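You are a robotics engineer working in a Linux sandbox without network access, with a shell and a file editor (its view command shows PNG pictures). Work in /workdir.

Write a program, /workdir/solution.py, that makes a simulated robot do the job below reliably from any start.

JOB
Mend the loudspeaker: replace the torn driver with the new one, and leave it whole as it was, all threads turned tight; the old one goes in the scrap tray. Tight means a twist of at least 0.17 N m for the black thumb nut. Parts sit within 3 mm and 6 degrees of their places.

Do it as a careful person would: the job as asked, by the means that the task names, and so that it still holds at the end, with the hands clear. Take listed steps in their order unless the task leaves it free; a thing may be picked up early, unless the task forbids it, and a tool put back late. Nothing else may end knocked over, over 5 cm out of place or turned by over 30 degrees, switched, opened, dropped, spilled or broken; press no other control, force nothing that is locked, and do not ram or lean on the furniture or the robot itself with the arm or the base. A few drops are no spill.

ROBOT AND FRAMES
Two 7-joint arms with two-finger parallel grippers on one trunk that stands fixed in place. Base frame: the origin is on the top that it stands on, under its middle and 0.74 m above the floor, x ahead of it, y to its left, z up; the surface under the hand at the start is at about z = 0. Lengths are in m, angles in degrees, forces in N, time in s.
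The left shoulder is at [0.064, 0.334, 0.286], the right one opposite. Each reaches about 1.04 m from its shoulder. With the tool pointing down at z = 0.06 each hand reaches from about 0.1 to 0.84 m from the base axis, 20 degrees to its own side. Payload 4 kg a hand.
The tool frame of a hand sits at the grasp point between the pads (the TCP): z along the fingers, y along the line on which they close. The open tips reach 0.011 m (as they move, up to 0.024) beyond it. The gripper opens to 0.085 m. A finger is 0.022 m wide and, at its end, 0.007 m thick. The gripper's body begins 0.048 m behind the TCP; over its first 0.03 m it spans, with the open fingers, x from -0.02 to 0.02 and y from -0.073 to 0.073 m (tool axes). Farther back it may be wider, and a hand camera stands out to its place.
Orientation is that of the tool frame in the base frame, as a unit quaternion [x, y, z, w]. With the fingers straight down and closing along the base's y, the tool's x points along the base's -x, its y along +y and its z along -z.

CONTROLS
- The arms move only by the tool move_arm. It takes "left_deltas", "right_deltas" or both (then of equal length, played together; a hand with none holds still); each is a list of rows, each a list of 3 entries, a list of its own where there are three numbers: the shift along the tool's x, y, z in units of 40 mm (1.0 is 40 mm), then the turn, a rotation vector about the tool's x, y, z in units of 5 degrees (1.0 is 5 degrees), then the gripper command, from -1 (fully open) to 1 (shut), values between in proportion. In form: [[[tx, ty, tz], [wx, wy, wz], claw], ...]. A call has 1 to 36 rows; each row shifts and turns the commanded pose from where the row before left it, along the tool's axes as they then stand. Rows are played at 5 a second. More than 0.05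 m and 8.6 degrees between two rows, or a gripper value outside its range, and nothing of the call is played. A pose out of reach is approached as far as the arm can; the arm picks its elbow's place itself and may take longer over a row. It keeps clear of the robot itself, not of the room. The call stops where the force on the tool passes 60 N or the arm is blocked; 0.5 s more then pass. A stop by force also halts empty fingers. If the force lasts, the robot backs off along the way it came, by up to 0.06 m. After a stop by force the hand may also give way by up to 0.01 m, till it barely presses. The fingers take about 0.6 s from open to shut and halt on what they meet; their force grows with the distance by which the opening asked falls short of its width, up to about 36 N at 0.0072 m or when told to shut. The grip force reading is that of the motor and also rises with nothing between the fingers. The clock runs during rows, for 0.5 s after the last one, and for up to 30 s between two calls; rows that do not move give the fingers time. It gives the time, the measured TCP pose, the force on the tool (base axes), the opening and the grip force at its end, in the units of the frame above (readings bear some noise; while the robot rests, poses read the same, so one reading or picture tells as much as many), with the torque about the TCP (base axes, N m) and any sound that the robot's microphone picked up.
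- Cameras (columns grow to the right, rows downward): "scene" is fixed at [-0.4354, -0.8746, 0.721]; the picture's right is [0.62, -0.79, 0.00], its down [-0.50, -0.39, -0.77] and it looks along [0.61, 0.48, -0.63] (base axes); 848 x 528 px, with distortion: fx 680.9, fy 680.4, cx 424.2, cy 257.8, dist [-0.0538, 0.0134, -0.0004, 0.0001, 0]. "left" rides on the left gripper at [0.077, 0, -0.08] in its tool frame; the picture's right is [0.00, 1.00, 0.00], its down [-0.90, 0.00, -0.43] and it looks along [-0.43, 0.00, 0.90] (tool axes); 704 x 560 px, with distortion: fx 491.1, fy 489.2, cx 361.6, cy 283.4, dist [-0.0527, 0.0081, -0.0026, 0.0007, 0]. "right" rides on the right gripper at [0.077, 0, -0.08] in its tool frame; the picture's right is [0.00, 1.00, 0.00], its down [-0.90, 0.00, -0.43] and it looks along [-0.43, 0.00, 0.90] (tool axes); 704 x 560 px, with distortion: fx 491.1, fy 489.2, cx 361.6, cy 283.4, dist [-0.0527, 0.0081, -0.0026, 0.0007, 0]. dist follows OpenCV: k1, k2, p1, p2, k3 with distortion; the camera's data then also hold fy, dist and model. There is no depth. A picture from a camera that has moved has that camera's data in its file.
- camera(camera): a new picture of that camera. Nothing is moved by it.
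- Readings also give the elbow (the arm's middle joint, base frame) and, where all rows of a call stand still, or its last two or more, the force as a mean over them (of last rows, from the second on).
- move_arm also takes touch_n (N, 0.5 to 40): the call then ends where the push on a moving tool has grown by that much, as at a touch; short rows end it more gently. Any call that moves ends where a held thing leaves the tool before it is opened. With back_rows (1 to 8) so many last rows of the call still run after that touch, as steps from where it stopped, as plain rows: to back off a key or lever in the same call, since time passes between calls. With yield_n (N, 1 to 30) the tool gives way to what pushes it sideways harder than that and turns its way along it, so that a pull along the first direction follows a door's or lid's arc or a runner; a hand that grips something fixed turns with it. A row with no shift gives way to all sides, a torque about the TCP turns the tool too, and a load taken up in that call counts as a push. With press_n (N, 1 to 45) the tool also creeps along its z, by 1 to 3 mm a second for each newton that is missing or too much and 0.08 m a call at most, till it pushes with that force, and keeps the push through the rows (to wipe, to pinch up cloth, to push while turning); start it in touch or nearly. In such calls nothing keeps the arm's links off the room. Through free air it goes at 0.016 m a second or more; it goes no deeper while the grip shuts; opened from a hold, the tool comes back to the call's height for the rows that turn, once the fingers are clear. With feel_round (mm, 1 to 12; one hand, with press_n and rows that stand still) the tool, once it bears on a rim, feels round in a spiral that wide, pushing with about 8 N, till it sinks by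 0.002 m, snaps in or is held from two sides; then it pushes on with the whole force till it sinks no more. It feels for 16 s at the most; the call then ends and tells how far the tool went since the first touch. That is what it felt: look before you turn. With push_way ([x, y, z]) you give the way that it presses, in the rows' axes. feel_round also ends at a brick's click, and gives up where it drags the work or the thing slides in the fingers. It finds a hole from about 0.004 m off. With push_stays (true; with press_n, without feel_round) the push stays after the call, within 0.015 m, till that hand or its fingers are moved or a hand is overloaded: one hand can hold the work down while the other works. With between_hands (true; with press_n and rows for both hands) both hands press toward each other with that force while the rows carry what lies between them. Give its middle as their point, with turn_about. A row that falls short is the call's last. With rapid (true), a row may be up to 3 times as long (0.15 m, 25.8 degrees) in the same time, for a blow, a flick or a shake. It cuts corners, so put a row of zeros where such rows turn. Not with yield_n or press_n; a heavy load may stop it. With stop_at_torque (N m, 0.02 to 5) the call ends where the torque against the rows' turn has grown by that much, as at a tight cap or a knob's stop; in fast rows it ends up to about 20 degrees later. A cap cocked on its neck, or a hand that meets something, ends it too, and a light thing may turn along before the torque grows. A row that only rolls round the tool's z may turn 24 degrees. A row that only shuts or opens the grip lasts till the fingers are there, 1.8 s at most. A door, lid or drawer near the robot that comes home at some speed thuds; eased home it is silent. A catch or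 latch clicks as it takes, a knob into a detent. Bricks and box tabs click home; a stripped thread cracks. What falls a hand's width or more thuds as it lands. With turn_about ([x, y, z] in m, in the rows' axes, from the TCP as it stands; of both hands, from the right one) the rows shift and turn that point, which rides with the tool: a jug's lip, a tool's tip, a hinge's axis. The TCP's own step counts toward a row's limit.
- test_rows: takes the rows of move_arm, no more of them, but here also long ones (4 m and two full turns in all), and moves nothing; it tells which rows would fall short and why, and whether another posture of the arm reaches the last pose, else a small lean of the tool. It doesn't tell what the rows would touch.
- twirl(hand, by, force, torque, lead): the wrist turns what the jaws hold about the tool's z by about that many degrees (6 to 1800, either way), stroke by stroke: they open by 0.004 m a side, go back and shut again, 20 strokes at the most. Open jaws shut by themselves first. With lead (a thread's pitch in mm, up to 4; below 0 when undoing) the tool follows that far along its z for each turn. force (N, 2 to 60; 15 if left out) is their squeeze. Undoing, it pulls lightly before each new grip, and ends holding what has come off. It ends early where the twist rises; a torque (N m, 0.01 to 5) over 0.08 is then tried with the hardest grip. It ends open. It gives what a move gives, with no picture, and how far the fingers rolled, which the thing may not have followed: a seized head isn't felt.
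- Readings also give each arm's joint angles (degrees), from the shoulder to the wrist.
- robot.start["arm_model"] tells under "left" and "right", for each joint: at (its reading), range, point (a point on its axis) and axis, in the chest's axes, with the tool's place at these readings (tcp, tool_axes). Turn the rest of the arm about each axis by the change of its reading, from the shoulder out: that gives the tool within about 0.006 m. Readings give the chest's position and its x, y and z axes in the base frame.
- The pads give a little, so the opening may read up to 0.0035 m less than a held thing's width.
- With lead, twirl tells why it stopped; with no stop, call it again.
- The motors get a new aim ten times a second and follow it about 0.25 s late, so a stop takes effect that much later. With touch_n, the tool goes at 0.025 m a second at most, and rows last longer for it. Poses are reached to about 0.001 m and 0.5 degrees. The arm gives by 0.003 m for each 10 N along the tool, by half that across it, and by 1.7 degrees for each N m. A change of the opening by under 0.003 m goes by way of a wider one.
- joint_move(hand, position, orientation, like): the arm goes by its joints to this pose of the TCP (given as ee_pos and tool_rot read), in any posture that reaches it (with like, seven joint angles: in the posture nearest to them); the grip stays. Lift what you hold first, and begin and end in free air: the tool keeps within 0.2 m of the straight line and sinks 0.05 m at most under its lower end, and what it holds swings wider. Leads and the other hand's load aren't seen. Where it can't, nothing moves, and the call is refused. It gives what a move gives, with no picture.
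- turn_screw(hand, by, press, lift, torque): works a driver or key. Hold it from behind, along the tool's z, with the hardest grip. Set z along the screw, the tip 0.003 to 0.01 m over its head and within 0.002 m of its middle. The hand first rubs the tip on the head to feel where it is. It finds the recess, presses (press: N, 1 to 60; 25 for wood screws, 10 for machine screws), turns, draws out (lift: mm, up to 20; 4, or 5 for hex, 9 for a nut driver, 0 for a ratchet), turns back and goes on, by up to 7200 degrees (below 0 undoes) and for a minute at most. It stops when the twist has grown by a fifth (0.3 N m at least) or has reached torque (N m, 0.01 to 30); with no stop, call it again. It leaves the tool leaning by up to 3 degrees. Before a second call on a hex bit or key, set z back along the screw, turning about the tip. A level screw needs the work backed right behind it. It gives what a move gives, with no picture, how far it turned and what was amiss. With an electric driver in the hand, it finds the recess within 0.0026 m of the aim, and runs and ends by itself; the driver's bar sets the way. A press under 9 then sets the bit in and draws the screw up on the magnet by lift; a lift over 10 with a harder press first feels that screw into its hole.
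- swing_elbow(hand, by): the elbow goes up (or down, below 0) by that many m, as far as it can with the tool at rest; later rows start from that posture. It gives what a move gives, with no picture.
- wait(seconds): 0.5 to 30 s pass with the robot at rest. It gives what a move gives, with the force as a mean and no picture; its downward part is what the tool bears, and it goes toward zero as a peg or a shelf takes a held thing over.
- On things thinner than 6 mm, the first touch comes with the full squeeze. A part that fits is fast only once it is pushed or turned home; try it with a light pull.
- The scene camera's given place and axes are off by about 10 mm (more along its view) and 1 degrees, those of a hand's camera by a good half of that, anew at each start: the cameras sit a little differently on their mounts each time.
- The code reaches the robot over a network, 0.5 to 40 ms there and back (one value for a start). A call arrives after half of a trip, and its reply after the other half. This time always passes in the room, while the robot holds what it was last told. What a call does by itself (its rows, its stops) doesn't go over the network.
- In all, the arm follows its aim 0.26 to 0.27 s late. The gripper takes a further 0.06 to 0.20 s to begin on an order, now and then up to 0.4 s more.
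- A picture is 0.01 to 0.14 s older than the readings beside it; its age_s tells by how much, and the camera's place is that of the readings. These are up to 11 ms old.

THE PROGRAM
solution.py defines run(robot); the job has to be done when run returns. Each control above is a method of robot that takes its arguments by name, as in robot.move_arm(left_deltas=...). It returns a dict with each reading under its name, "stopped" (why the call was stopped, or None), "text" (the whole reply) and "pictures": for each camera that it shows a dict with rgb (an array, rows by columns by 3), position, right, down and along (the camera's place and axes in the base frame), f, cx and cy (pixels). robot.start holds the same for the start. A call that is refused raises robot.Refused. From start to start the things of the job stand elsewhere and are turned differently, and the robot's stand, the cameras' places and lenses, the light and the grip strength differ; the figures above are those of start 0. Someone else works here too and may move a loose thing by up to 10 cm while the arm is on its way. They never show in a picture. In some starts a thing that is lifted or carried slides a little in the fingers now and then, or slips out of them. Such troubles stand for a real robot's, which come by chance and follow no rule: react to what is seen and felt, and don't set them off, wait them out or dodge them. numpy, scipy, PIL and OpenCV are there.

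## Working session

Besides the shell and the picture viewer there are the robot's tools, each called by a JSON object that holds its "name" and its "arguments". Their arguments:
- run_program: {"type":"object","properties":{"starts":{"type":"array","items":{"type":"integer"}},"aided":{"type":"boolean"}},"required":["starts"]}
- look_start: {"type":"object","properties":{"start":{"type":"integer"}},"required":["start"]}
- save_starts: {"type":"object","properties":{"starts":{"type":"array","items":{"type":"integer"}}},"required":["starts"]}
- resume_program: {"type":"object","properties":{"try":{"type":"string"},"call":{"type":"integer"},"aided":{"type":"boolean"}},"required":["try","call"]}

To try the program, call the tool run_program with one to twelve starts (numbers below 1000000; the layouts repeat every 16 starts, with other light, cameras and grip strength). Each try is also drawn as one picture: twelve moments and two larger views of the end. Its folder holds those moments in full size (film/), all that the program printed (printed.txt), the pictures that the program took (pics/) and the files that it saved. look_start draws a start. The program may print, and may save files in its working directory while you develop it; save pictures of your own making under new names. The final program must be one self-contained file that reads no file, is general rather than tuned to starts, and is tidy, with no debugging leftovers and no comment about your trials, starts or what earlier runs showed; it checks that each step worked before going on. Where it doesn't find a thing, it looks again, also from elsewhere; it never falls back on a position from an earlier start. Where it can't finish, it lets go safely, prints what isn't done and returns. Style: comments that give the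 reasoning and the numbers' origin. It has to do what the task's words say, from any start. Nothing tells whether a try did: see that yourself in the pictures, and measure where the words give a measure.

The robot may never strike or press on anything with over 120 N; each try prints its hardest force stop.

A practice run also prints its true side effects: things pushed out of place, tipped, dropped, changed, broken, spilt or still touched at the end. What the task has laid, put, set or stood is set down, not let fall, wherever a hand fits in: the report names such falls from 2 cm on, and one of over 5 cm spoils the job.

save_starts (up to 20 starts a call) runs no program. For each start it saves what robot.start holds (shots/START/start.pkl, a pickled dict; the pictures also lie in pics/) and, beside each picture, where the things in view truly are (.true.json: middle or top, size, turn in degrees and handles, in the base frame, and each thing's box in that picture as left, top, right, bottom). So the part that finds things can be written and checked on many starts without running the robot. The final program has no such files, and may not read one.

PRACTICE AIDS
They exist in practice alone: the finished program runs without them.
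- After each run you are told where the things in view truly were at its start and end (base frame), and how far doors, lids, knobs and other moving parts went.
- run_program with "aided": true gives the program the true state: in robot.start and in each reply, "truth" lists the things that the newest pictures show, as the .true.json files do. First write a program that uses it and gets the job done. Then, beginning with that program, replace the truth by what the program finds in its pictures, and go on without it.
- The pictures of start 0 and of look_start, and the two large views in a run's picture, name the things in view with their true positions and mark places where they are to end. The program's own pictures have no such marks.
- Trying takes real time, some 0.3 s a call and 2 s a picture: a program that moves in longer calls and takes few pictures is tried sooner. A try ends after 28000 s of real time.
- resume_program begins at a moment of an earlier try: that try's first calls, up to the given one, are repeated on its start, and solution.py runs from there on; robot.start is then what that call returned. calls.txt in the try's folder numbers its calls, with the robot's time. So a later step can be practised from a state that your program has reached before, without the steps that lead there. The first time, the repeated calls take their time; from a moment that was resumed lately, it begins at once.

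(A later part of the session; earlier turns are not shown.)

```bash
cd /workdir; wc dev/src/*; cat dev/src/a_head.py dev/src/c_arm.py
```

```text
  163   882  6594 dev/src/a_head.py
  322  2078 16551 dev/src/b_vision.py
  307  1979 15478 dev/src/c_arm.py
  167  1084  9086 dev/src/d_bench.py
  123   782  6445 dev/src/e_pilot.py
  250  1442 13088 dev/src/f_scout.py
  365  1923 17331 dev/src/g_job.py
  109   974  8088 dev/src/z_dev.py
 1806 11144 92661 total
"""Mend the loudspeaker: swap its torn driver for the new one.

From the bottom up it is made of cabinet, driver, spacer ring, grille and three thumb nuts.
The nuts, the grille and the ring are parked on the table, the torn driver goes into the scrap
tray, and all is put together again round the new driver.

Lengths are in m and angles in degrees, in the robot's base frame. A tool pose is the row
(x, y, z, yaw, tilt), see down(). The parts' sizes were measured in close-up pictures.
"""
import re
from dataclasses import dataclass
from functools import cached_property, partial

import cv2
import numpy as np
from scipy import ndimage
from scipy.optimize import least_squares
from scipy.spatial import cKDTree
from scipy.spatial.transform import Rotation

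UP = np.array([0.0, 0.0, 1.0])


class Trouble(Exception):
    """A step did not work; the text says what was seen or felt."""


class Dropped(Trouble):
    """The fingers no longer hold their part."""


class Replan(Trouble):
    """Nothing is amiss, but the plan no longer fits and has to be made anew."""


class NoWay(Trouble):
    """No pose is left that would do."""


# ---------------------------------------------------------------- geometry

def wrap(angle, period=360):
    return (angle + period / 2) % period - period / 2


def length(vectors):
    return np.linalg.norm(vectors, axis=-1)


def heading(angle):
    return np.stack([np.cos(np.radians(angle)), np.sin(np.radians(angle))], -1)


def bearing(vectors):
    return np.degrees(np.arctan2(vectors[..., 1], vectors[..., 0]))


def spin(yaw):
    return Rotation.from_euler("z", yaw, degrees=True).as_matrix()


def down(yaw, tilt=0.0):
    """Axes of a tool that points down with its camera towards yaw, tilted about the line on
    which the fingers close. Tilted so, the pads still lie flat on an upright round part."""
    angles = np.stack(np.broadcast_arrays(yaw, 180.0, tilt), -1)
    return Rotation.from_euler("ZXY", angles, degrees=True).as_matrix()


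def circle(radius, z, at=(0, 0), count=48):
    return np.c_[np.add(at, radius * heading(np.arange(count) * 360 / count)), np.full(count, z)]


def drum(radius, low, high, at=(0, 0)):
    return np.r_[circle(radius, low, at), circle(radius, high, at)]


def block(xs, ys, zs):
    return np.stack(np.meshgrid(xs, ys, zs, indexing="ij"), -1).reshape(-1, 3)


def rounded_box(half, height, radius):
    steps = np.linspace(0, 90, 4)
    corner = np.array([[*np.cos(np.radians(v)) * heading(u), np.sin(np.radians(v))]
                       for u in steps for v in steps])
    corner = corner * radius + np.array([half, half, height / 2]) - radius
    return np.concatenate([corner * s for s in block(*[(-1, 1)] * 3)]) + UP * height / 2


# ---------------------------------------------------------------- the things of the job

@dataclass(eq=False)
class Outline:
    """An edge that a thing shows: the rim of the union of some convex pieces, or (window) of
    what is seen through all of them. The picture's layer is higher inside if sign is 1,
    lower if it is -1, and either if it is 0."""
    pieces: list
    layer: str
    sign: int
    window: bool = False


@dataclass(eq=False)
class Kind:
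    """A sort of part, in a frame at its foot with z up along its axis."""
    outlines: list
    radius: float       # of all of it
    height: float
    width: float        # where it is gripped
    grip: float         # how high above its foot the finger ends grip it
    floor: float        # how low a tilted finger's corner may come there
    seat: float         # height of its foot in the loudspeaker
    entry: float        # height of its foot where it first could catch on the way in


CABINET_HALF, CABINET_TOP, STUD_TOP = 0.0651, 0.085, 0.102
STUDS = 0.044 * heading(np.array([90, 210, 330]))    # the terminals face the cabinet's -y
BOX = Outline([rounded_box(CABINET_HALF, CABINET_TOP, 0.0042)], "wood", 1)
BARE_STUDS = Outline([np.r_[drum(0.0029, CABINET_TOP, 0.1012, s), circle(0.0021, STUD_TOP, s)]
                      for s in STUDS], "warm", -1)
TRAY_HALF, TRAY_RIM, TRAY_FLOOR = np.array([0.07, 0.055]), 0.025, 0.004
TRAY = Outline([np.concatenate([circle(0.010, z, (TRAY_HALF - inset) * s[:2], 16)
                                for z, inset in ((0, 0.015), (TRAY_RIM, 0.010))
                                for s in block((-1, 1), (-1, 1), 0)])], "red", 1)

# The nut's seat is where it rests on the start of its thread; six turns of 1 mm take it home.
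# The finger ends grip it 3 mm above the grille's top, over which they sweep as it turns.
NUT_HOME, NUT_TURNS, PITCH, NUT_GRIP_Z = 0.089, 6, 0.001, 0.112
NUT = Kind([Outline([drum(0.0086, 0, 0.021), drum(0.0124, 0.021, 0.030)], "light", -1),
            Outline([circle(0.0043, 0.030)], "light", -1)],
           radius=0.0125, height=0.030, width=0.0245, grip=0.017, floor=0.017,
           seat=0.095, entry=STUD_TOP)
# A driver hangs in the cabinet's hole by its rim, which begins 26 mm above its foot.
DRIVER = Kind([Outline([np.r_[drum(0.0248, 0.026, 0.0362), circle(0.024, 0.037)]], "light", -1),
               Outline([circle(0.0221, 0.037), circle(0.0204, 0.0319)], "light", 1, True)],
              radius=0.025, height=0.037, width=0.050, grip=0.029, floor=0.0282,
              seat=0.059, entry=CABINET_TOP)
MAGNET = drum(0.0165, 0, 0.026)
# The ring's lowest 4 mm sit inside the driver's rim: fingers that went lower would take both.
RING = Kind([Outline([np.r_[drum(0.025, 0.004, 0.0124), circle(0.0244, 0.013)]], "red", 1),
             Outline([circle(0.018, 0.0127), circle(0.0171, 0.0003)], "red", -1, True)],
            radius=0.025, height=0.013, width=0.050, grip=0.0057, floor=0.002,
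            seat=0.092, entry=0.096)
# The grille is a cup with three lugs and, on its top, 61 holes in rings of 1, 6, 12, 18, 24.
LUGS = Outline([drum(0.009, 0, 0.004, s) for s in STUDS]
               + [drum(0.033, 0, 0.004), drum(0.0288, 0, 0.024)], "light", 0)
GRILLE = Kind([LUGS], radius=0.053, height=0.024, width=0.0578, grip=0.007, floor=0.0062,
              seat=CABINET_TOP, entry=STUD_TOP)
DOT_STEP = 0.00504
DOTS = np.concatenate([circle(DOT_STEP * k, GRILLE.height, count=max(1, 6 * k))
                       for k in range(5)]) @ spin(90).T


@dataclass(eq=False)
class Part:
    name: str
    kind: Kind
    socket: np.ndarray          # where its foot belongs, in the cabinet's frame
    mounted: bool = True
    foot: np.ndarray = None     # where it was last seen or set down; None in the hand
    yaw: float = 0.0
    undone: float = 0.0         # how far a nut has been turned from tight


# ---------------------------------------------------------------- the arms

# Link lengths are those of robot.start["arm_model"]. The elbow folds till the wrist is 0.243
# from the shoulder and stretches till it is 0.735; a few mm of that are left unused.
SHOULDER_Z, UPPER_ARM, FOREARM, HAND = 0.2858, 0.4208, 0.3143, 0.3095
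NEAREST, FARTHEST = 0.250, 0.730
COLUMNS = {"left": np.array([0.06, 0.33]), "right": np.array([0.06, -0.33])}
CAMERA = np.array([0.077, 0, -0.08])
CAMERA_AXES = np.array([[0, -0.903, -0.43], [1, 0, 0], [0, -0.43, 0.903]])
# Radii of balls that hold an arm: four each along upper arm, forearm and hand, and the camera.
BALLS = np.array([46, 46, 46, 70, 46, 46, 46, 50, 50, 60, 75, 60, 40]) / 1000
FULL_OPENING, FINGER_HALF = 0.085, 0.011
SPARE = 0.012    # how much wider than a part the fingers open for it
ROW_TURN = 8.0   # a row may turn the tool by 8.6 degrees


def finger_end(opening):
    """How far the finger ends stand beyond the TCP; they swing on links of 57 mm."""
    return np.sqrt(0.0571 ** 2 - (opening / 2 - 0.0049) ** 2) - 0.0334


def hand_pieces(opening):
    """The hand as convex pieces in the tool frame; the two fingers come first."""
    end, inner, knuckle = finger_end(opening), opening / 2, 0.0635 + 0.13 * opening
    across = np.linspace(-FINGER_HALF, FINGER_HALF, 5)
    finger = np.concatenate([block(across, (inner, inner + thick), end - up) for up, thick in
                             ((0, 0.007), (0.007, 0.0075), (0.015, 0.0115), (0.026, 0.014), (0.038, 0.014))])
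    links = np.r_[block((-0.014, 0.014), (inner - 0.004, inner + 0.027), end - 0.04),
                  block((-0.02, 0.02), (0.01, knuckle), (-0.05, -0.085))]
    body = np.r_[block((0.065, 0.1), (-0.02, 0.02), (-0.08, -0.115)),      # the camera
                 block(-0.058, (-0.025, 0.025), (-0.085, -0.122)),         # the cable box
                 block(0.085, (-0.047, 0, 0.047), (-0.145, -0.17)),        # the wrist's own camera
                 np.concatenate([circle(0.046, -up, count=8) for up in (0.1, 0.17, 0.24, HAND)])]
    return [finger, finger * (1, -1, 1), links, links * (1, -1, 1), body]


def placed(points, poses):
    """Points of the tool frame in the base frame, for each of some poses."""
    return np.einsum("pij,nj->pni", down(poses[:, 3], poses[:, 4]), points) + poses[:, None, :3]


def raised(pose, by):
    return pose + np.array([0, 0, by, 0, 0])


def poses_with(point, at, yaw, tilt):
    """The poses that bring a point of the tool frame to at."""
    yaw, tilt = np.broadcast_arrays(np.atleast_1d(yaw), tilt)
    return np.c_[at - (down(yaw, tilt) @ np.asarray(point)[..., None])[..., 0], yaw, tilt]


@dataclass
class Hold:
    """How a part sits in the fingers: its foot in the tool frame, the tool's tilt at which it
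    is upright, and its yaw less the tool's."""
    part: Part
    foot: np.ndarray
    tilt: float
    turn: float

    @classmethod
    def planned(cls, part, tilt, turn=0.0):
        """A tilted finger's corner dips, so it grips higher; but at least the part's top 5 mm."""
        kind = part.kind
        grip = np.clip(kind.floor + FINGER_HALF * abs(np.sin(np.radians(tilt))), kind.grip, kind.height - 0.005)
        return cls(part, UP * finger_end(kind.width) - down(0, tilt).T @ UP * grip, tilt, turn)

    def axes(self):
        return down(0, self.tilt).T @ spin(self.turn)

    def poses(self, foot, yaw):
        return poses_with(self.foot, foot, yaw, self.tilt)

    def points(self):
        kind = self.part.kind
        return drum(kind.radius, 0, kind.height)[::4] @ self.axes().T + self.foot


def fit_hold(picture, hold, tool, place):
    """Correct a hold by a picture of the fingers; False if the part isn't seen in them."""
    kind = hold.part.kind
    middle = UP * kind.grip    # if it turns in the fingers, it does so about this point

    def pose(values):
        axes = tool @ down(0, values[3]).T @ spin(values[4])
        return axes, place + tool @ values[:3] - axes @ middle

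    guess = np.r_[hold.foot + hold.axes() @ middle, hold.tilt, hold.turn]
    loose = np.array([0.003, 0.0005, 0.003, 3, 3 if kind is GRILLE else 1e-6])
    best, share = None, 0
    if kind is GRILLE:
        match = match_dots(picture, *pose(guess), 0.015)
        if match is not None:
            best, share = fit_dots(picture, pose, guess, loose, *match[2:]), 1
    else:
        # One picture tells depth poorly, so height and tilt are taken as they were gripped for
        # as long as that fits. Only then are they let loose, from several places.
        tries = [(guess, loose * (1, 1, 0.01, 0.01, 1))] + [
            (guess + (x, 0, z, 0, 0), loose) for z in (0, 0.004, -0.004, 0.008) for x in (0, 0.004, -0.004)]
        for start, leeway in tries:
            values, shares = fit(picture, kind.outlines, pose, start, leeway, 10)
            if shares.mean() > share + 0.05:
                best, share = values, shares.mean()
            if share > 0.8:
                break
    if share < 0.55:
        return False
    hold.tilt, hold.turn = best[3:]
    hold.foot = best[:3] - hold.axes() @ middle
    return True


class Arm:
    """One arm. The robot takes steps from the pose that it was last told, which it does not
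    report; aim is the estimate of it, kept true by the readings after each free move."""

    def __init__(self, robot, side):
        self.robot, self.side, self.column = robot, side, COLUMNS[side]
        self.hand = 1 if side == "right" else -1    # the arms' joints turn in mirror image
        self.mount = np.zeros(6)                    # the camera's true seat, once measured
        self.tone = None                            # the table's warmth in that camera
        self.hold = None
        self.refused = []                           # poses that are out of reach for now
        self.blocked = []                           # poses that it met something on the way to
        self.read(robot.start)
        self.opening = min(self.width, FULL_OPENING)
        self.resync()

    def read(self, reply):
        self.place = np.array(reply[self.side + "_ee_pos"])
        self.axes = Rotation.from_quat(reply[self.side + "_tool_rot"]).as_matrix()
        self.width = reply[self.side + "_gripper_width"]
        self.joints = np.array(reply[self.side + "_joint angles"])
        self.elbow = np.array(reply[self.side + "_elbow"])
        self.force = np.array(reply[self.side + "_ft_force"])

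    def measured(self):
        """The pose as read; of its yaws, 360 apart, the one that fits the last joint."""
        rough = bearing(self.place[:2] - self.column) + self.hand * self.joints[6]
        yaw = rough + wrap(bearing(self.axes[:, 1]) + 90 - rough)
        return np.r_[self.place, yaw, np.degrees(np.arctan2(self.axes[:2, 2] @ heading(yaw), -self.axes[2, 2]))]

    def resync(self):
        self.pose, self.aim, self.trust = self.measured(), (self.place, self.axes), 1.0

    def outward(self, poses):
        return bearing(poses[..., :2] - self.column)

    def unwound(self, poses):
        """The same poses with the yaws that the last joint reaches from its middle."""
        poses = np.array(poses, float)
        poses[..., 3] = self.outward(poses) + wrap(poses[..., 3] - self.outward(poses))
        return poses

    def links(self, poses):
        """Shoulder, elbow (on top), wrist and TCP for each pose."""
        shoulder = np.r_[self.column, SHOULDER_Z]
        reach = poses[:, :3] - HAND * down(poses[:, 3], poses[:, 4])[:, :, 2] - shoulder
        span, out = length(reach), length(reach[:, :2])
        lift = np.arctan2(reach[:, 2], out) + np.arccos(np.clip(
            (span ** 2 + UPPER_ARM ** 2 - FOREARM ** 2) / (2 * span * UPPER_ARM), -1, 1))
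        elbow = UPPER_ARM * np.c_[reach[:, :2] * (np.cos(lift) / out)[:, None], np.sin(lift)]
        return np.stack([0 * reach, elbow, reach, poses[:, :3] - shoulder], 1) + shoulder

    def bones(self, poses):
        """For each pose, the middles of BALLS."""
        links, share = self.links(poses), np.linspace(0.25, 1, 4)[:, None]
        along = links[:, :-1, None] * (1 - share) + links[:, 1:, None] * share
        return np.concatenate([along.reshape(len(poses), 12, 3), placed(CAMERA[None] - UP * 0.03, poses)], 1)

    def strain(self, poses):
        """0 for poses that are easy for the arm, about 1 near its limits and inf beyond."""
        shoulder, elbow, wrist, tcp = np.moveaxis(self.links(poses), 1, 0)
        span = length(wrist - shoulder)
        bend = np.degrees(np.arccos(np.clip(((wrist - elbow) * (tcp - wrist)).sum(1) / FOREARM / HAND, -1, 1)))
        roll = np.abs(wrap(poses[:, 3] - self.outward(poses)))
        cost = (np.maximum(0.30 - span, 0) / 0.05 + np.maximum(span - 0.705, 0) / 0.025
                + np.maximum(25 - bend, 0) / 15 + (roll / 190) ** 4 + (poses[:, 4] / 30) ** 2)
        # The wrist bends by 117 degrees at most and rolls by 175, some of which a tilt uses up.
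        able = ((span > NEAREST) & (span < FARTHEST) & (bend > 10) & (bend < 112)
                & (roll < 161 - np.abs(poses[:, 4])) & (np.abs(self.outward(poses)) < 150))
        for pose in self.refused + self.blocked:
            apart = length(np.c_[(poses - pose)[:, :3] / 0.06, wrap((poses - pose)[:, 3:]) / (40, 12)])
            cost += np.where(apart < 0.1, np.inf, 3 * np.exp(-apart ** 2))
        return np.where(able, cost, np.inf)

    def refuse(self, poses, reason):
        self.refused += poses
        raise Replan(reason)

    def effort(self, poses):
        return 2 * length(poses[:, :3] - self.pose[:3]) + np.abs(poses[:, 3] - self.pose[3]) / 400

    def within_reach(self, poses):
        """The poses, raised or lowered as far as the elbow's range asks."""
        wrist = self.links(poses)[:, 2]
        out, high = length(wrist[:, :2] - self.column), wrist[:, 2] - SHOULDER_Z
        lowest = np.where(out < NEAREST + 0.01, np.sqrt(np.maximum((NEAREST + 0.01) ** 2 - out ** 2, 0)), -1)
        highest = np.sqrt(np.maximum((FARTHEST - 0.001) ** 2 - out ** 2, 0))
        return poses + np.outer(np.clip(high, lowest, highest) - high, np.eye(5)[2])

    def rows(self, poses):
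        rows, (place, axes) = [], self.aim
        claw = float(np.clip(1 - 2 * self.opening / FULL_OPENING, -1, 1))
        for pose in poses:
            ahead = down(pose[3], pose[4])
            turn = Rotation.from_matrix(axes.T @ ahead).as_rotvec(degrees=True)
            rows.append([np.round(axes.T @ (pose[:3] - place) / 0.04, 6).tolist(),
                         np.round(turn / 5, 6).tolist(), claw])
            place, axes = pose[:3], ahead
        return rows

    def first_short(self, poses):
        """The number of the first pose that the robot says it would not reach, or None."""
        reply = self.robot.test_rows(**{self.side + "_deltas": self.rows(poses)})
        short = re.search(r"fall short\D*(\d+)", reply["text"])
        return int(short.group(1)) - 1 if short else None

    def play(self, poses, **options):
        """One row for each pose. True if the touch or torque that options ask for ended it."""
        for first in range(0, len(poses), 36):
            chunk = poses[first:first + 36]
            reply = self.robot.move_arm(**{self.side + "_deltas": self.rows(chunk)}, **options)
            self.read(reply)
            if reply["stopped"]:
                self.resync()
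                if "left the tool" in reply["stopped"]:
                    raise Dropped("it left the fingers")
                if "asked" not in reply["stopped"]:
                    self.blocked.append(self.pose)
                    raise Trouble(reply["stopped"])
                if "line" in reply["stopped"]:    # only descents and lifts are played by touch
                    self.pose = np.r_[chunk[-1][:2], self.place[2], chunk[-1][3:]]
                    self.aim = self.pose[:3], down(*self.pose[3:])
                return True
            self.pose = np.array(chunk[-1])
            self.aim = self.pose[:3], down(*self.pose[3:])
        return False

    def astray(self):
        """Whether the hand is farther from its aim than loads and the last mm explain."""
        return (length(self.place - self.aim[0]) > 0.007
                or Rotation.from_matrix(self.aim[1].T @ self.axes).magnitude() > np.radians(3))

    def steps(self, corners, step, turn=ROW_TURN):
        """Poses through some corners; the first one only takes up the error of the aim."""
        poses, last = [self.pose], self.pose
        for corner in corners:
            change = corner - last
            count = int(max(length(change[:3]) / step, length(change[3:]) / turn) - 1e-6) + 1
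            poses += [last + change * (k + 1) / count for k in range(count)]
            last = corner
        return poses

    def move(self, *corners, step=0.04):
        """Go through free air, and rest long enough for a sharp, true picture."""
        self.play(self.steps(corners, step) + [corners[-1]] * 2)
        if self.astray():
            self.play([corners[-1]] * 4)
        if self.astray():
            self.resync()
            raise Trouble(f"the {self.side} arm fell short")
        # Each move ends a fresh half mm off, so a reading counts fully only after a stop.
        place, axes = self.aim
        error = Rotation.from_matrix(axes.T @ self.axes).as_rotvec()
        self.aim = (place + self.trust * (self.place - place),
                    axes @ Rotation.from_rotvec(self.trust * error).as_matrix())
        self.trust = max(0.4, self.trust / 2)

    def home_in(self, pose):
        """Go to pose again and again till the reading is within 0.4 mm and 0.3 degrees of it."""
        for _ in range(5):
            self.move(pose, step=0.02)
            error = self.measured() - pose
            if length(error[:2]) < 0.0004 and abs(error[2]) < 0.0008 and abs(wrap(error[3])) < 0.3:
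                return

    def creep(self, z, step=0.0012, force=3.0):
        """Go straight up or down to height z; True if the tool met something on the way.
        A stop comes 0.26 s late, so rows of 1.2 mm add some 5 N to the force."""
        return self.play(self.steps([raised(self.pose, z - self.pose[2])], step), touch_n=force)

    def grip(self, opening):
        if abs(opening - self.opening) > 1e-4:
            self.opening = opening
            self.aim, aim = (self.pose[:3], down(*self.pose[3:])), self.aim
            self.play([self.pose])    # a row of zeros lasts till the fingers are there
            self.aim = aim

    def grips(self, kind):
        return self.opening == 0 and -0.004 < self.width - kind.width < 0.003

    def raise_elbow(self):
        """An elbow that has drifted sideways sweeps over things; on top it is out of the way."""
        if length(self.elbow - self.links(self.pose[None])[0, 1]) > 0.1:
            self.read(self.robot.swing_elbow(hand=self.side, by=0.4))
            self.resync()

    def covers(self):
        """The arm's links as convex pieces, to be left out of other cameras' pictures."""
        joints = [np.r_[self.column, 0.06], np.r_[self.column, SHOULDER_Z], self.elbow,
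                  self.place - HAND * self.axes[:, 2], self.place - 0.08 * self.axes[:, 2]]
        ball = np.concatenate([circle(np.cos(a), np.sin(a), count=10) for a in np.radians([-60, -20, 20, 60])])
        return [np.r_[a + radius * ball, b + radius * ball]
                for a, b, radius in zip(joints, joints[1:], (0.06, 0.075, 0.07, 0.09))]
```

```bash
cd /workdir; cat dev/src/d_bench.py dev/src/e_pilot.py
```

```text
# ---------------------------------------------------------------- what is known of the table

CELL, LEVEL = 0.01, 0.035
CORNER = np.array([-0.6, -1.1])
CELLS = block(*[np.arange(count) * CELL + start for count, start in zip((165, 220), CORNER)], 0).reshape(165, 220, 3)
LEVELS = 8       # 0.28 in all; the leaflet, which is the tallest thing, is 0.265 high
HIGH = 0.33      # at this height of the TCP the hand and its load pass over everything
PROBES = np.concatenate([circle(radius, 0, at) for radius in (0.08, 0.12, 0.16, 0.2, 0.25)
                         for at in (*COLUMNS.values(), (0, 0))])


def from_post(points, at, radius, top):
    return np.maximum(length(points[..., :2] - at[:2]) - radius, points[..., 2] - top)


def from_edges(points, pose, half):
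    return (np.abs((points[..., :2] - pose[:2]) @ spin(pose[2])[:2, :2]) - half).max(-1)


def from_pole(points):
    """The pole between the arms leans back by 15 degrees."""
    lean = np.clip(points[..., 2] - 0.08, 0, 0.8) * np.tan(np.radians(15))
    return np.hypot(points[..., 0] + lean, points[..., 1]) - 0.025


def from_stands(points):
    """Distance to the arms' columns, and to the pole with its foot and bracket."""
    return np.min([*(from_post(points, at, 0.047, 0.34) for at in COLUMNS.values()),
                   from_pole(points), from_post(points, np.zeros(2), 0.047, 0.07),
                   np.maximum(from_edges(points, np.array([-0.03, 0, 0]), (0.095, 0.033)), points[..., 2] - 0.12)], 0)


def signed_distance(inside):
    return CELL * (ndimage.distance_transform_edt(inside) - ndimage.distance_transform_edt(~inside))


def cell_of(points):
    index = np.clip(np.rint((points[..., :2] - CORNER) / CELL).astype(int), 0, np.array(CELLS.shape[:2]) - 1)
    return index[..., 0], index[..., 1]


class Bench:
    """Where the things of the job are, and a map of the rest: the space that a camera has
    looked through onto bare table is empty, and all other space is suspect."""

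    def __init__(self, open_spots):
        self.nuts = [Part(f"nut {k + 1}", NUT, np.r_[stud, NUT.seat]) for k, stud in enumerate(STUDS)]
        self.grille = Part("the grille", GRILLE, UP * GRILLE.seat)
        self.ring = Part("the spacer ring", RING, UP * RING.seat)
        self.torn = Part("the torn driver", DRIVER, UP * DRIVER.seat)
        self.new = Part("the new driver", DRIVER, UP * DRIVER.seat, mounted=False)
        self.parts = [*self.nuts, self.grille, self.ring, self.torn, self.new]
        self.cabinet = self.tray = None    # each (x, y, yaw)
        self.open_spots = open_spots       # places that are known to be clear of the wall
        self.empty = np.zeros((LEVELS, *CELLS.shape[:2]), bool)
        self.shunned = []                  # spots that turned out not to be bare
        self.refresh()

    def in_cabinet(self, socket):
        return np.r_[self.cabinet[:2], 0] + spin(self.cabinet[2]) @ socket

    def set_cabinet(self, pose):
        self.cabinet = pose
        for part in self.parts:
            if part.mounted:
                part.foot, part.yaw = self.in_cabinet(part.socket), pose[2]

    def loose(self):
        return [part for part in self.parts if not part.mounted and part.foot is not None]

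    def carve(self, picture, table):
        for level in range(LEVELS):
            self.empty[level] |= picture.sample(table, CELLS + UP * level * LEVEL) > 0

    def footprints(self, margin):
        """The cells on or beside the things whose shape is known."""
        near = from_stands(CELLS + UP * 0.05) < margin
        if self.cabinet is not None:
            near |= from_edges(CELLS, self.cabinet, CABINET_HALF + 0.014) < margin
        if self.tray is not None:
            near |= from_edges(CELLS, self.tray, TRAY_HALF) < margin
        for part in self.loose():
            near |= from_post(CELLS, part.foot, part.kind.radius, 1) < margin
        return near

    def refresh(self):
        """Work out, level by level, how far each cell is from suspect space."""
        self.bare = ndimage.binary_opening(ndimage.binary_closing(self.empty[0]), iterations=2)
        # Over all things only the wall is in the way, and it lies beyond the table's edge.
        room = [circle(0.1, 0, at, 12)[:, :2] for at in (*COLUMNS.values(), *self.open_spots)]
        known = self.footprints(0.025)
        if self.cabinet is not None:
            patches, _ = ndimage.label(self.bare | known)
            self.bare &= patches == patches[cell_of(self.cabinet)]
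            room += [circle(0.2, 0, self.cabinet[:2], 12)[:, :2], CELLS[self.bare][:, :2]]
        corners = np.stack(cell_of(np.concatenate(room))[::-1], 1).astype(np.int32)
        room = cv2.fillConvexPoly(np.zeros(CELLS.shape[:2], np.uint8), cv2.convexHull(corners), 1) > 0
        # Things stand on the table, so what is empty low down is empty higher up as well.
        clear = np.logical_or.accumulate(self.empty | known, 0)
        self.leeway = np.array([signed_distance(ndimage.binary_closing(level, iterations=2) & room)
                                for level in clear] + [signed_distance(room)])

    def suspicion(self, points):
        """How near some points come to suspect space: 0 at 2 cm from it, 1 at 3 cm within."""
        level = np.clip((points[..., 2] / LEVEL).astype(int), 0, LEVELS)
        return np.maximum(0.02 - self.leeway[(level, *cell_of(points))].min(-1), 0) / 0.05

    def gaps(self, points, but):
        """For each known thing but one, how far the points are from it."""
        yield points[..., 2]
        if self.cabinet is not None:
            yield np.maximum(from_edges(points, self.cabinet, CABINET_HALF), points[..., 2] - CABINET_TOP)
            yield from_post(points, self.in_cabinet(np.array([0, -0.06, 0])), 0.028, 0.045)    # terminals
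            for stud in STUDS:
                yield from_post(points, self.in_cabinet(np.r_[stud, 0]), 0.005, STUD_TOP)
        if self.tray is not None:
            yield np.maximum(np.abs(from_edges(points, self.tray, TRAY_HALF - 0.003)) - 0.004,
                             points[..., 2] - TRAY_RIM)
        for part in self.parts:
            # Ring and driver lie within the studs, and the fingers go round them.
            if part is not but and part.foot is not None and (not part.mounted or part.kind in (NUT, GRILLE)):
                radius = GRILLE.width / 2 if part.kind is GRILLE and part.mounted else part.kind.radius
                yield from_post(points, part.foot, radius, part.foot[2] + part.kind.height)

    def hazard(self, poses, opening, but=None, load=None):
        """The cost of the hand's nearness to things at each pose, inf where it would touch.
        load is points, in the tool frame, of what it carries."""
        if not len(poses):
            return np.zeros(0)
        points = placed(np.concatenate(hand_pieces(opening) + ([] if load is None else [load])), poses)
        stands = from_stands(points).min(1)
        cost = np.where(stands > 0.004, 2 * (np.maximum(0.06 - stands, 0) / 0.04) ** 2, np.inf)
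        for gap in self.gaps(points, but):
            gap = gap.min(1)
            cost += np.where(gap > 0.0008, (np.maximum(0.02 - gap, 0) / 0.02) ** 2, np.inf)
        walled = self.leeway[(LEVELS, *cell_of(points))].min(1) < -0.04
        return np.where(walled, np.inf, cost + 2 * self.suspicion(points))

    def screens(self, eyes, target):
        """For some places of a camera, whether cabinet or robot would hide target."""
        points = target + (eyes - target)[:, None] * np.linspace(0.1, 1, 12)[:, None]
        hidden = from_stands(points) < 0.02
        if self.cabinet is not None and from_edges(target, self.cabinet, CABINET_HALF) > 0:
            hidden |= (from_edges(points, self.cabinet, CABINET_HALF) < 0.02) & (points[..., 2] < 0.12)
        return hidden.any(1)

    def spots(self, kind):
        """Bare places to park a part, and what speaks against each: little room round it, a
        long way from the cabinet, or something unknown in between (the leaflet's far side)."""
        rim = signed_distance(self.bare | self.footprints(0.02))[::2, ::2].ravel() - kind.radius
        room = signed_distance(~self.footprints(0))[::2, ::2].ravel() - kind.radius
        cells = CELLS[::2, ::2].reshape(-1, 3)
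        good = self.bare[::2, ::2].ravel() & (rim > 0.015) & (room > 0.025)
        for spot in self.shunned:
            good &= length(cells - spot) > 0.05
        cells, rim, room = cells[good], rim[good], room[good]
        way = np.r_[self.cabinet[:2], 0] - cells
        between = self.leeway[0][cell_of(cells[:, None] + way[:, None] * np.linspace(0, 1, 20)[:, None])].min(1)
        cost = (np.maximum(0.07 - rim, 0) / 0.03 + np.maximum(0.06 - room, 0) / 0.02
                + np.maximum(0.14 - from_stands(cells), 0) / 0.04 + 3 * length(way) + np.maximum(-between, 0) / 0.01)
        chosen = []
        for index in np.argsort(cost):
            if len(chosen) < 40 and (length(cells[chosen] - cells[index]) > 0.035).all():
                chosen.append(index)
        return cells[chosen], cost[chosen]


# ---------------------------------------------------------------- getting about

def persist(action):
    """Plan and try an action until the robot agrees that its poses are in reach."""
    for _ in range(25):
        try:
            return action()
        except Replan:
            pass
    raise NoWay("no arm gets there")


class Pilot:
    """Takes the hands from place to place, clear of the things and of each other."""

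    def __init__(self, robot):
        self.robot = robot
        self.arms = [Arm(robot, side) for side in COLUMNS]
        self.busy = None    # the arm that moved last
        self.bench = Bench([arm.place[:2] for arm in self.arms]
                           + [np.array(robot.start["pictures"]["scene"]["position"][:2])])

    def other(self, arm):
        return self.arms[arm is self.arms[0]]

    def cost(self, arm, poses, opening, but=None):
        """What speaks against each pose: the arm's strain, the hand or the elbow being near
        things, and the arm being near the pole or the other arm's shoulder."""
        cost = arm.strain(poses)
        able = np.isfinite(cost)
        links = arm.links(poses[able])
        apart = length(links[:, 2, :2] - self.other(arm).column)
        cost[able] += (self.bench.hazard(poses[able], opening, but) + 0.5 * self.bench.suspicion(links[:, 1:2])
                       + (np.maximum(0.25 - apart, 0) / 0.1) ** 2
                       + (np.maximum(0.17 - from_pole(arm.bones(poses[able])).min(1), 0) / 0.06) ** 2)
        return cost

    def crowding(self, arm, poses, others):
        """The cost of an arm's nearness, at each pose, to the other arm at any of its poses."""
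        own, theirs = arm.bones(np.array(poses)), self.other(arm).bones(np.array(others))
        gaps = np.min([cKDTree(theirs[:, k]).query(own)[0] - radius for k, radius in enumerate(BALLS)], 0) - BALLS
        return np.where(gaps.min(1) > 0.012, ((np.maximum(0.15 - gaps, 0) / 0.05) ** 2).mean(1), np.inf)

    def route(self, arm, start, goal, others=()):
        """The way up, round the arm's column and down again, no higher than it has to be, and
        clear of the other arm if that has to stay in some poses."""
        def polar(pose):
            outward = arm.outward(pose)
            return np.r_[length(pose[:2] - arm.column), outward, pose[2], pose[3] - outward, pose[4]]

        apart = length(goal[:3] - start[:3])
        share = np.linspace(0, 1, int(max(apart / 0.025, length(goal[3:] - start[3:]) / 6)) + 2)[:, None]
        # The hand turns in the middle of the way, since there may be little room at its ends.
        late = np.clip(1.5 * share - 0.25, 0, 1)
        radius, angle, z, roll, tilt = (polar(start) + np.c_[share, share, share, late, late]
                                        * (polar(goal) - polar(start))).T
        swell = np.minimum(1.3 * np.sin(np.pi * share[:, 0]), 1)
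        load = arm.hold.points() if arm.hold else None
        best, least = None, np.inf
        # At 0.2 the hand and its load pass over cabinet and nuts.
        for height in (0, 0.2, 0.26, HIGH)[int(apart > 0.03):]:
            for bulge in (0, 0.06, -0.06, 0.12, -0.12, 0.2, -0.2):
                detour, out = 4 * height + 5 * abs(bulge), radius + bulge * swell
                if detour >= least or out.min() < min(radius.min(), 0.15):
                    continue
                way = arm.within_reach(np.c_[arm.column + out[:, None] * heading(angle),
                                             np.maximum(z, height), roll + angle, tilt])
                hazard = self.bench.hazard(way, arm.width, load=load)
                if others:
                    hazard += self.crowding(arm, way, others)
                if np.isinf(hazard[0]):    # it has to get away from where it is
                    hazard[:np.isfinite(hazard).argmax()] = 5
                cost = hazard + 0.3 * np.minimum(arm.strain(way), 20)
                if detour + (cost.max() + cost.mean()) / 2 < least:
                    best, least = [*way, way[-1], goal], detour + (cost.max() + cost.mean()) / 2
        if best is None:
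            arm.refuse([goal], "no way is clear")
        return [best[0], *best]    # the doubled poses keep the arm from cutting the corners

    def drive(self, arm, way, onward=()):
        """Go along a way, if it and the poses that are to follow are in reach."""
        legs = [leg for leg in (way, list(onward)) if leg]
        rows = [(leg[k], leg[-1]) for leg in legs
                for k in np.unique(np.linspace(0, len(leg) - 1, 36 // len(legs)).astype(int))]
        short = arm.first_short([pose for pose, _ in rows])
        if short is not None:
            arm.refuse(rows[short], "the robot would fall short")
        arm.trust = 1.0    # a small error in the aim's axes adds up over a long way
        try:
            arm.move(*way)
        except Trouble:
            arm.blocked.append(way[-1])
            raise
        arm.raise_elbow()

    def make_room(self, arm, poses):
        """Take the other arm aside if these poses come near it; False if it finds no place."""
        idle = self.other(arm)
        angle, radius, z = block(np.arange(-120, 121, 10), (0.24, 0.31, 0.38, 0.46, 0.55), (HIGH, 0.42)).T
        stands = np.r_[[idle.pose], np.c_[idle.column + radius[:, None] * heading(angle), z, angle, 0 * z]]
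        crowding = self.crowding(idle, stands, poses)

        def step_aside():
            cost = 2 * crowding + 0.5 * self.cost(idle, stands, idle.width) + 0.3 * idle.effort(stands)
            cost[0] = min(cost[0], 2 * crowding[0] + 3) - 0.5
            if cost.argmin():
                self.drive(idle, self.route(idle, idle.pose, stands[cost.argmin()], [arm.pose]))
            return np.isfinite(cost.min())
        return crowding[0] < 0.2 or persist(step_aside)

    def travel(self, arm, goal, onward=()):
        """Go to goal, with the other arm out of the way of that and of the poses to follow."""
        if not self.make_room(arm, [*self.route(arm, arm.pose, goal)[3:], *onward]):
            arm.refuse([goal], "the other arm is in the way")
        self.drive(arm, self.route(arm, arm.pose, goal, [self.other(arm).pose]), onward)
        self.busy = arm

    def rise(self, arm, z):
        """Go straight up to height z, or as far as the arm reaches."""
        if arm.pose[2] < z:
            arm.move(arm.within_reach(raised(arm.pose, z - arm.pose[2])[None])[0], step=0.02)
```

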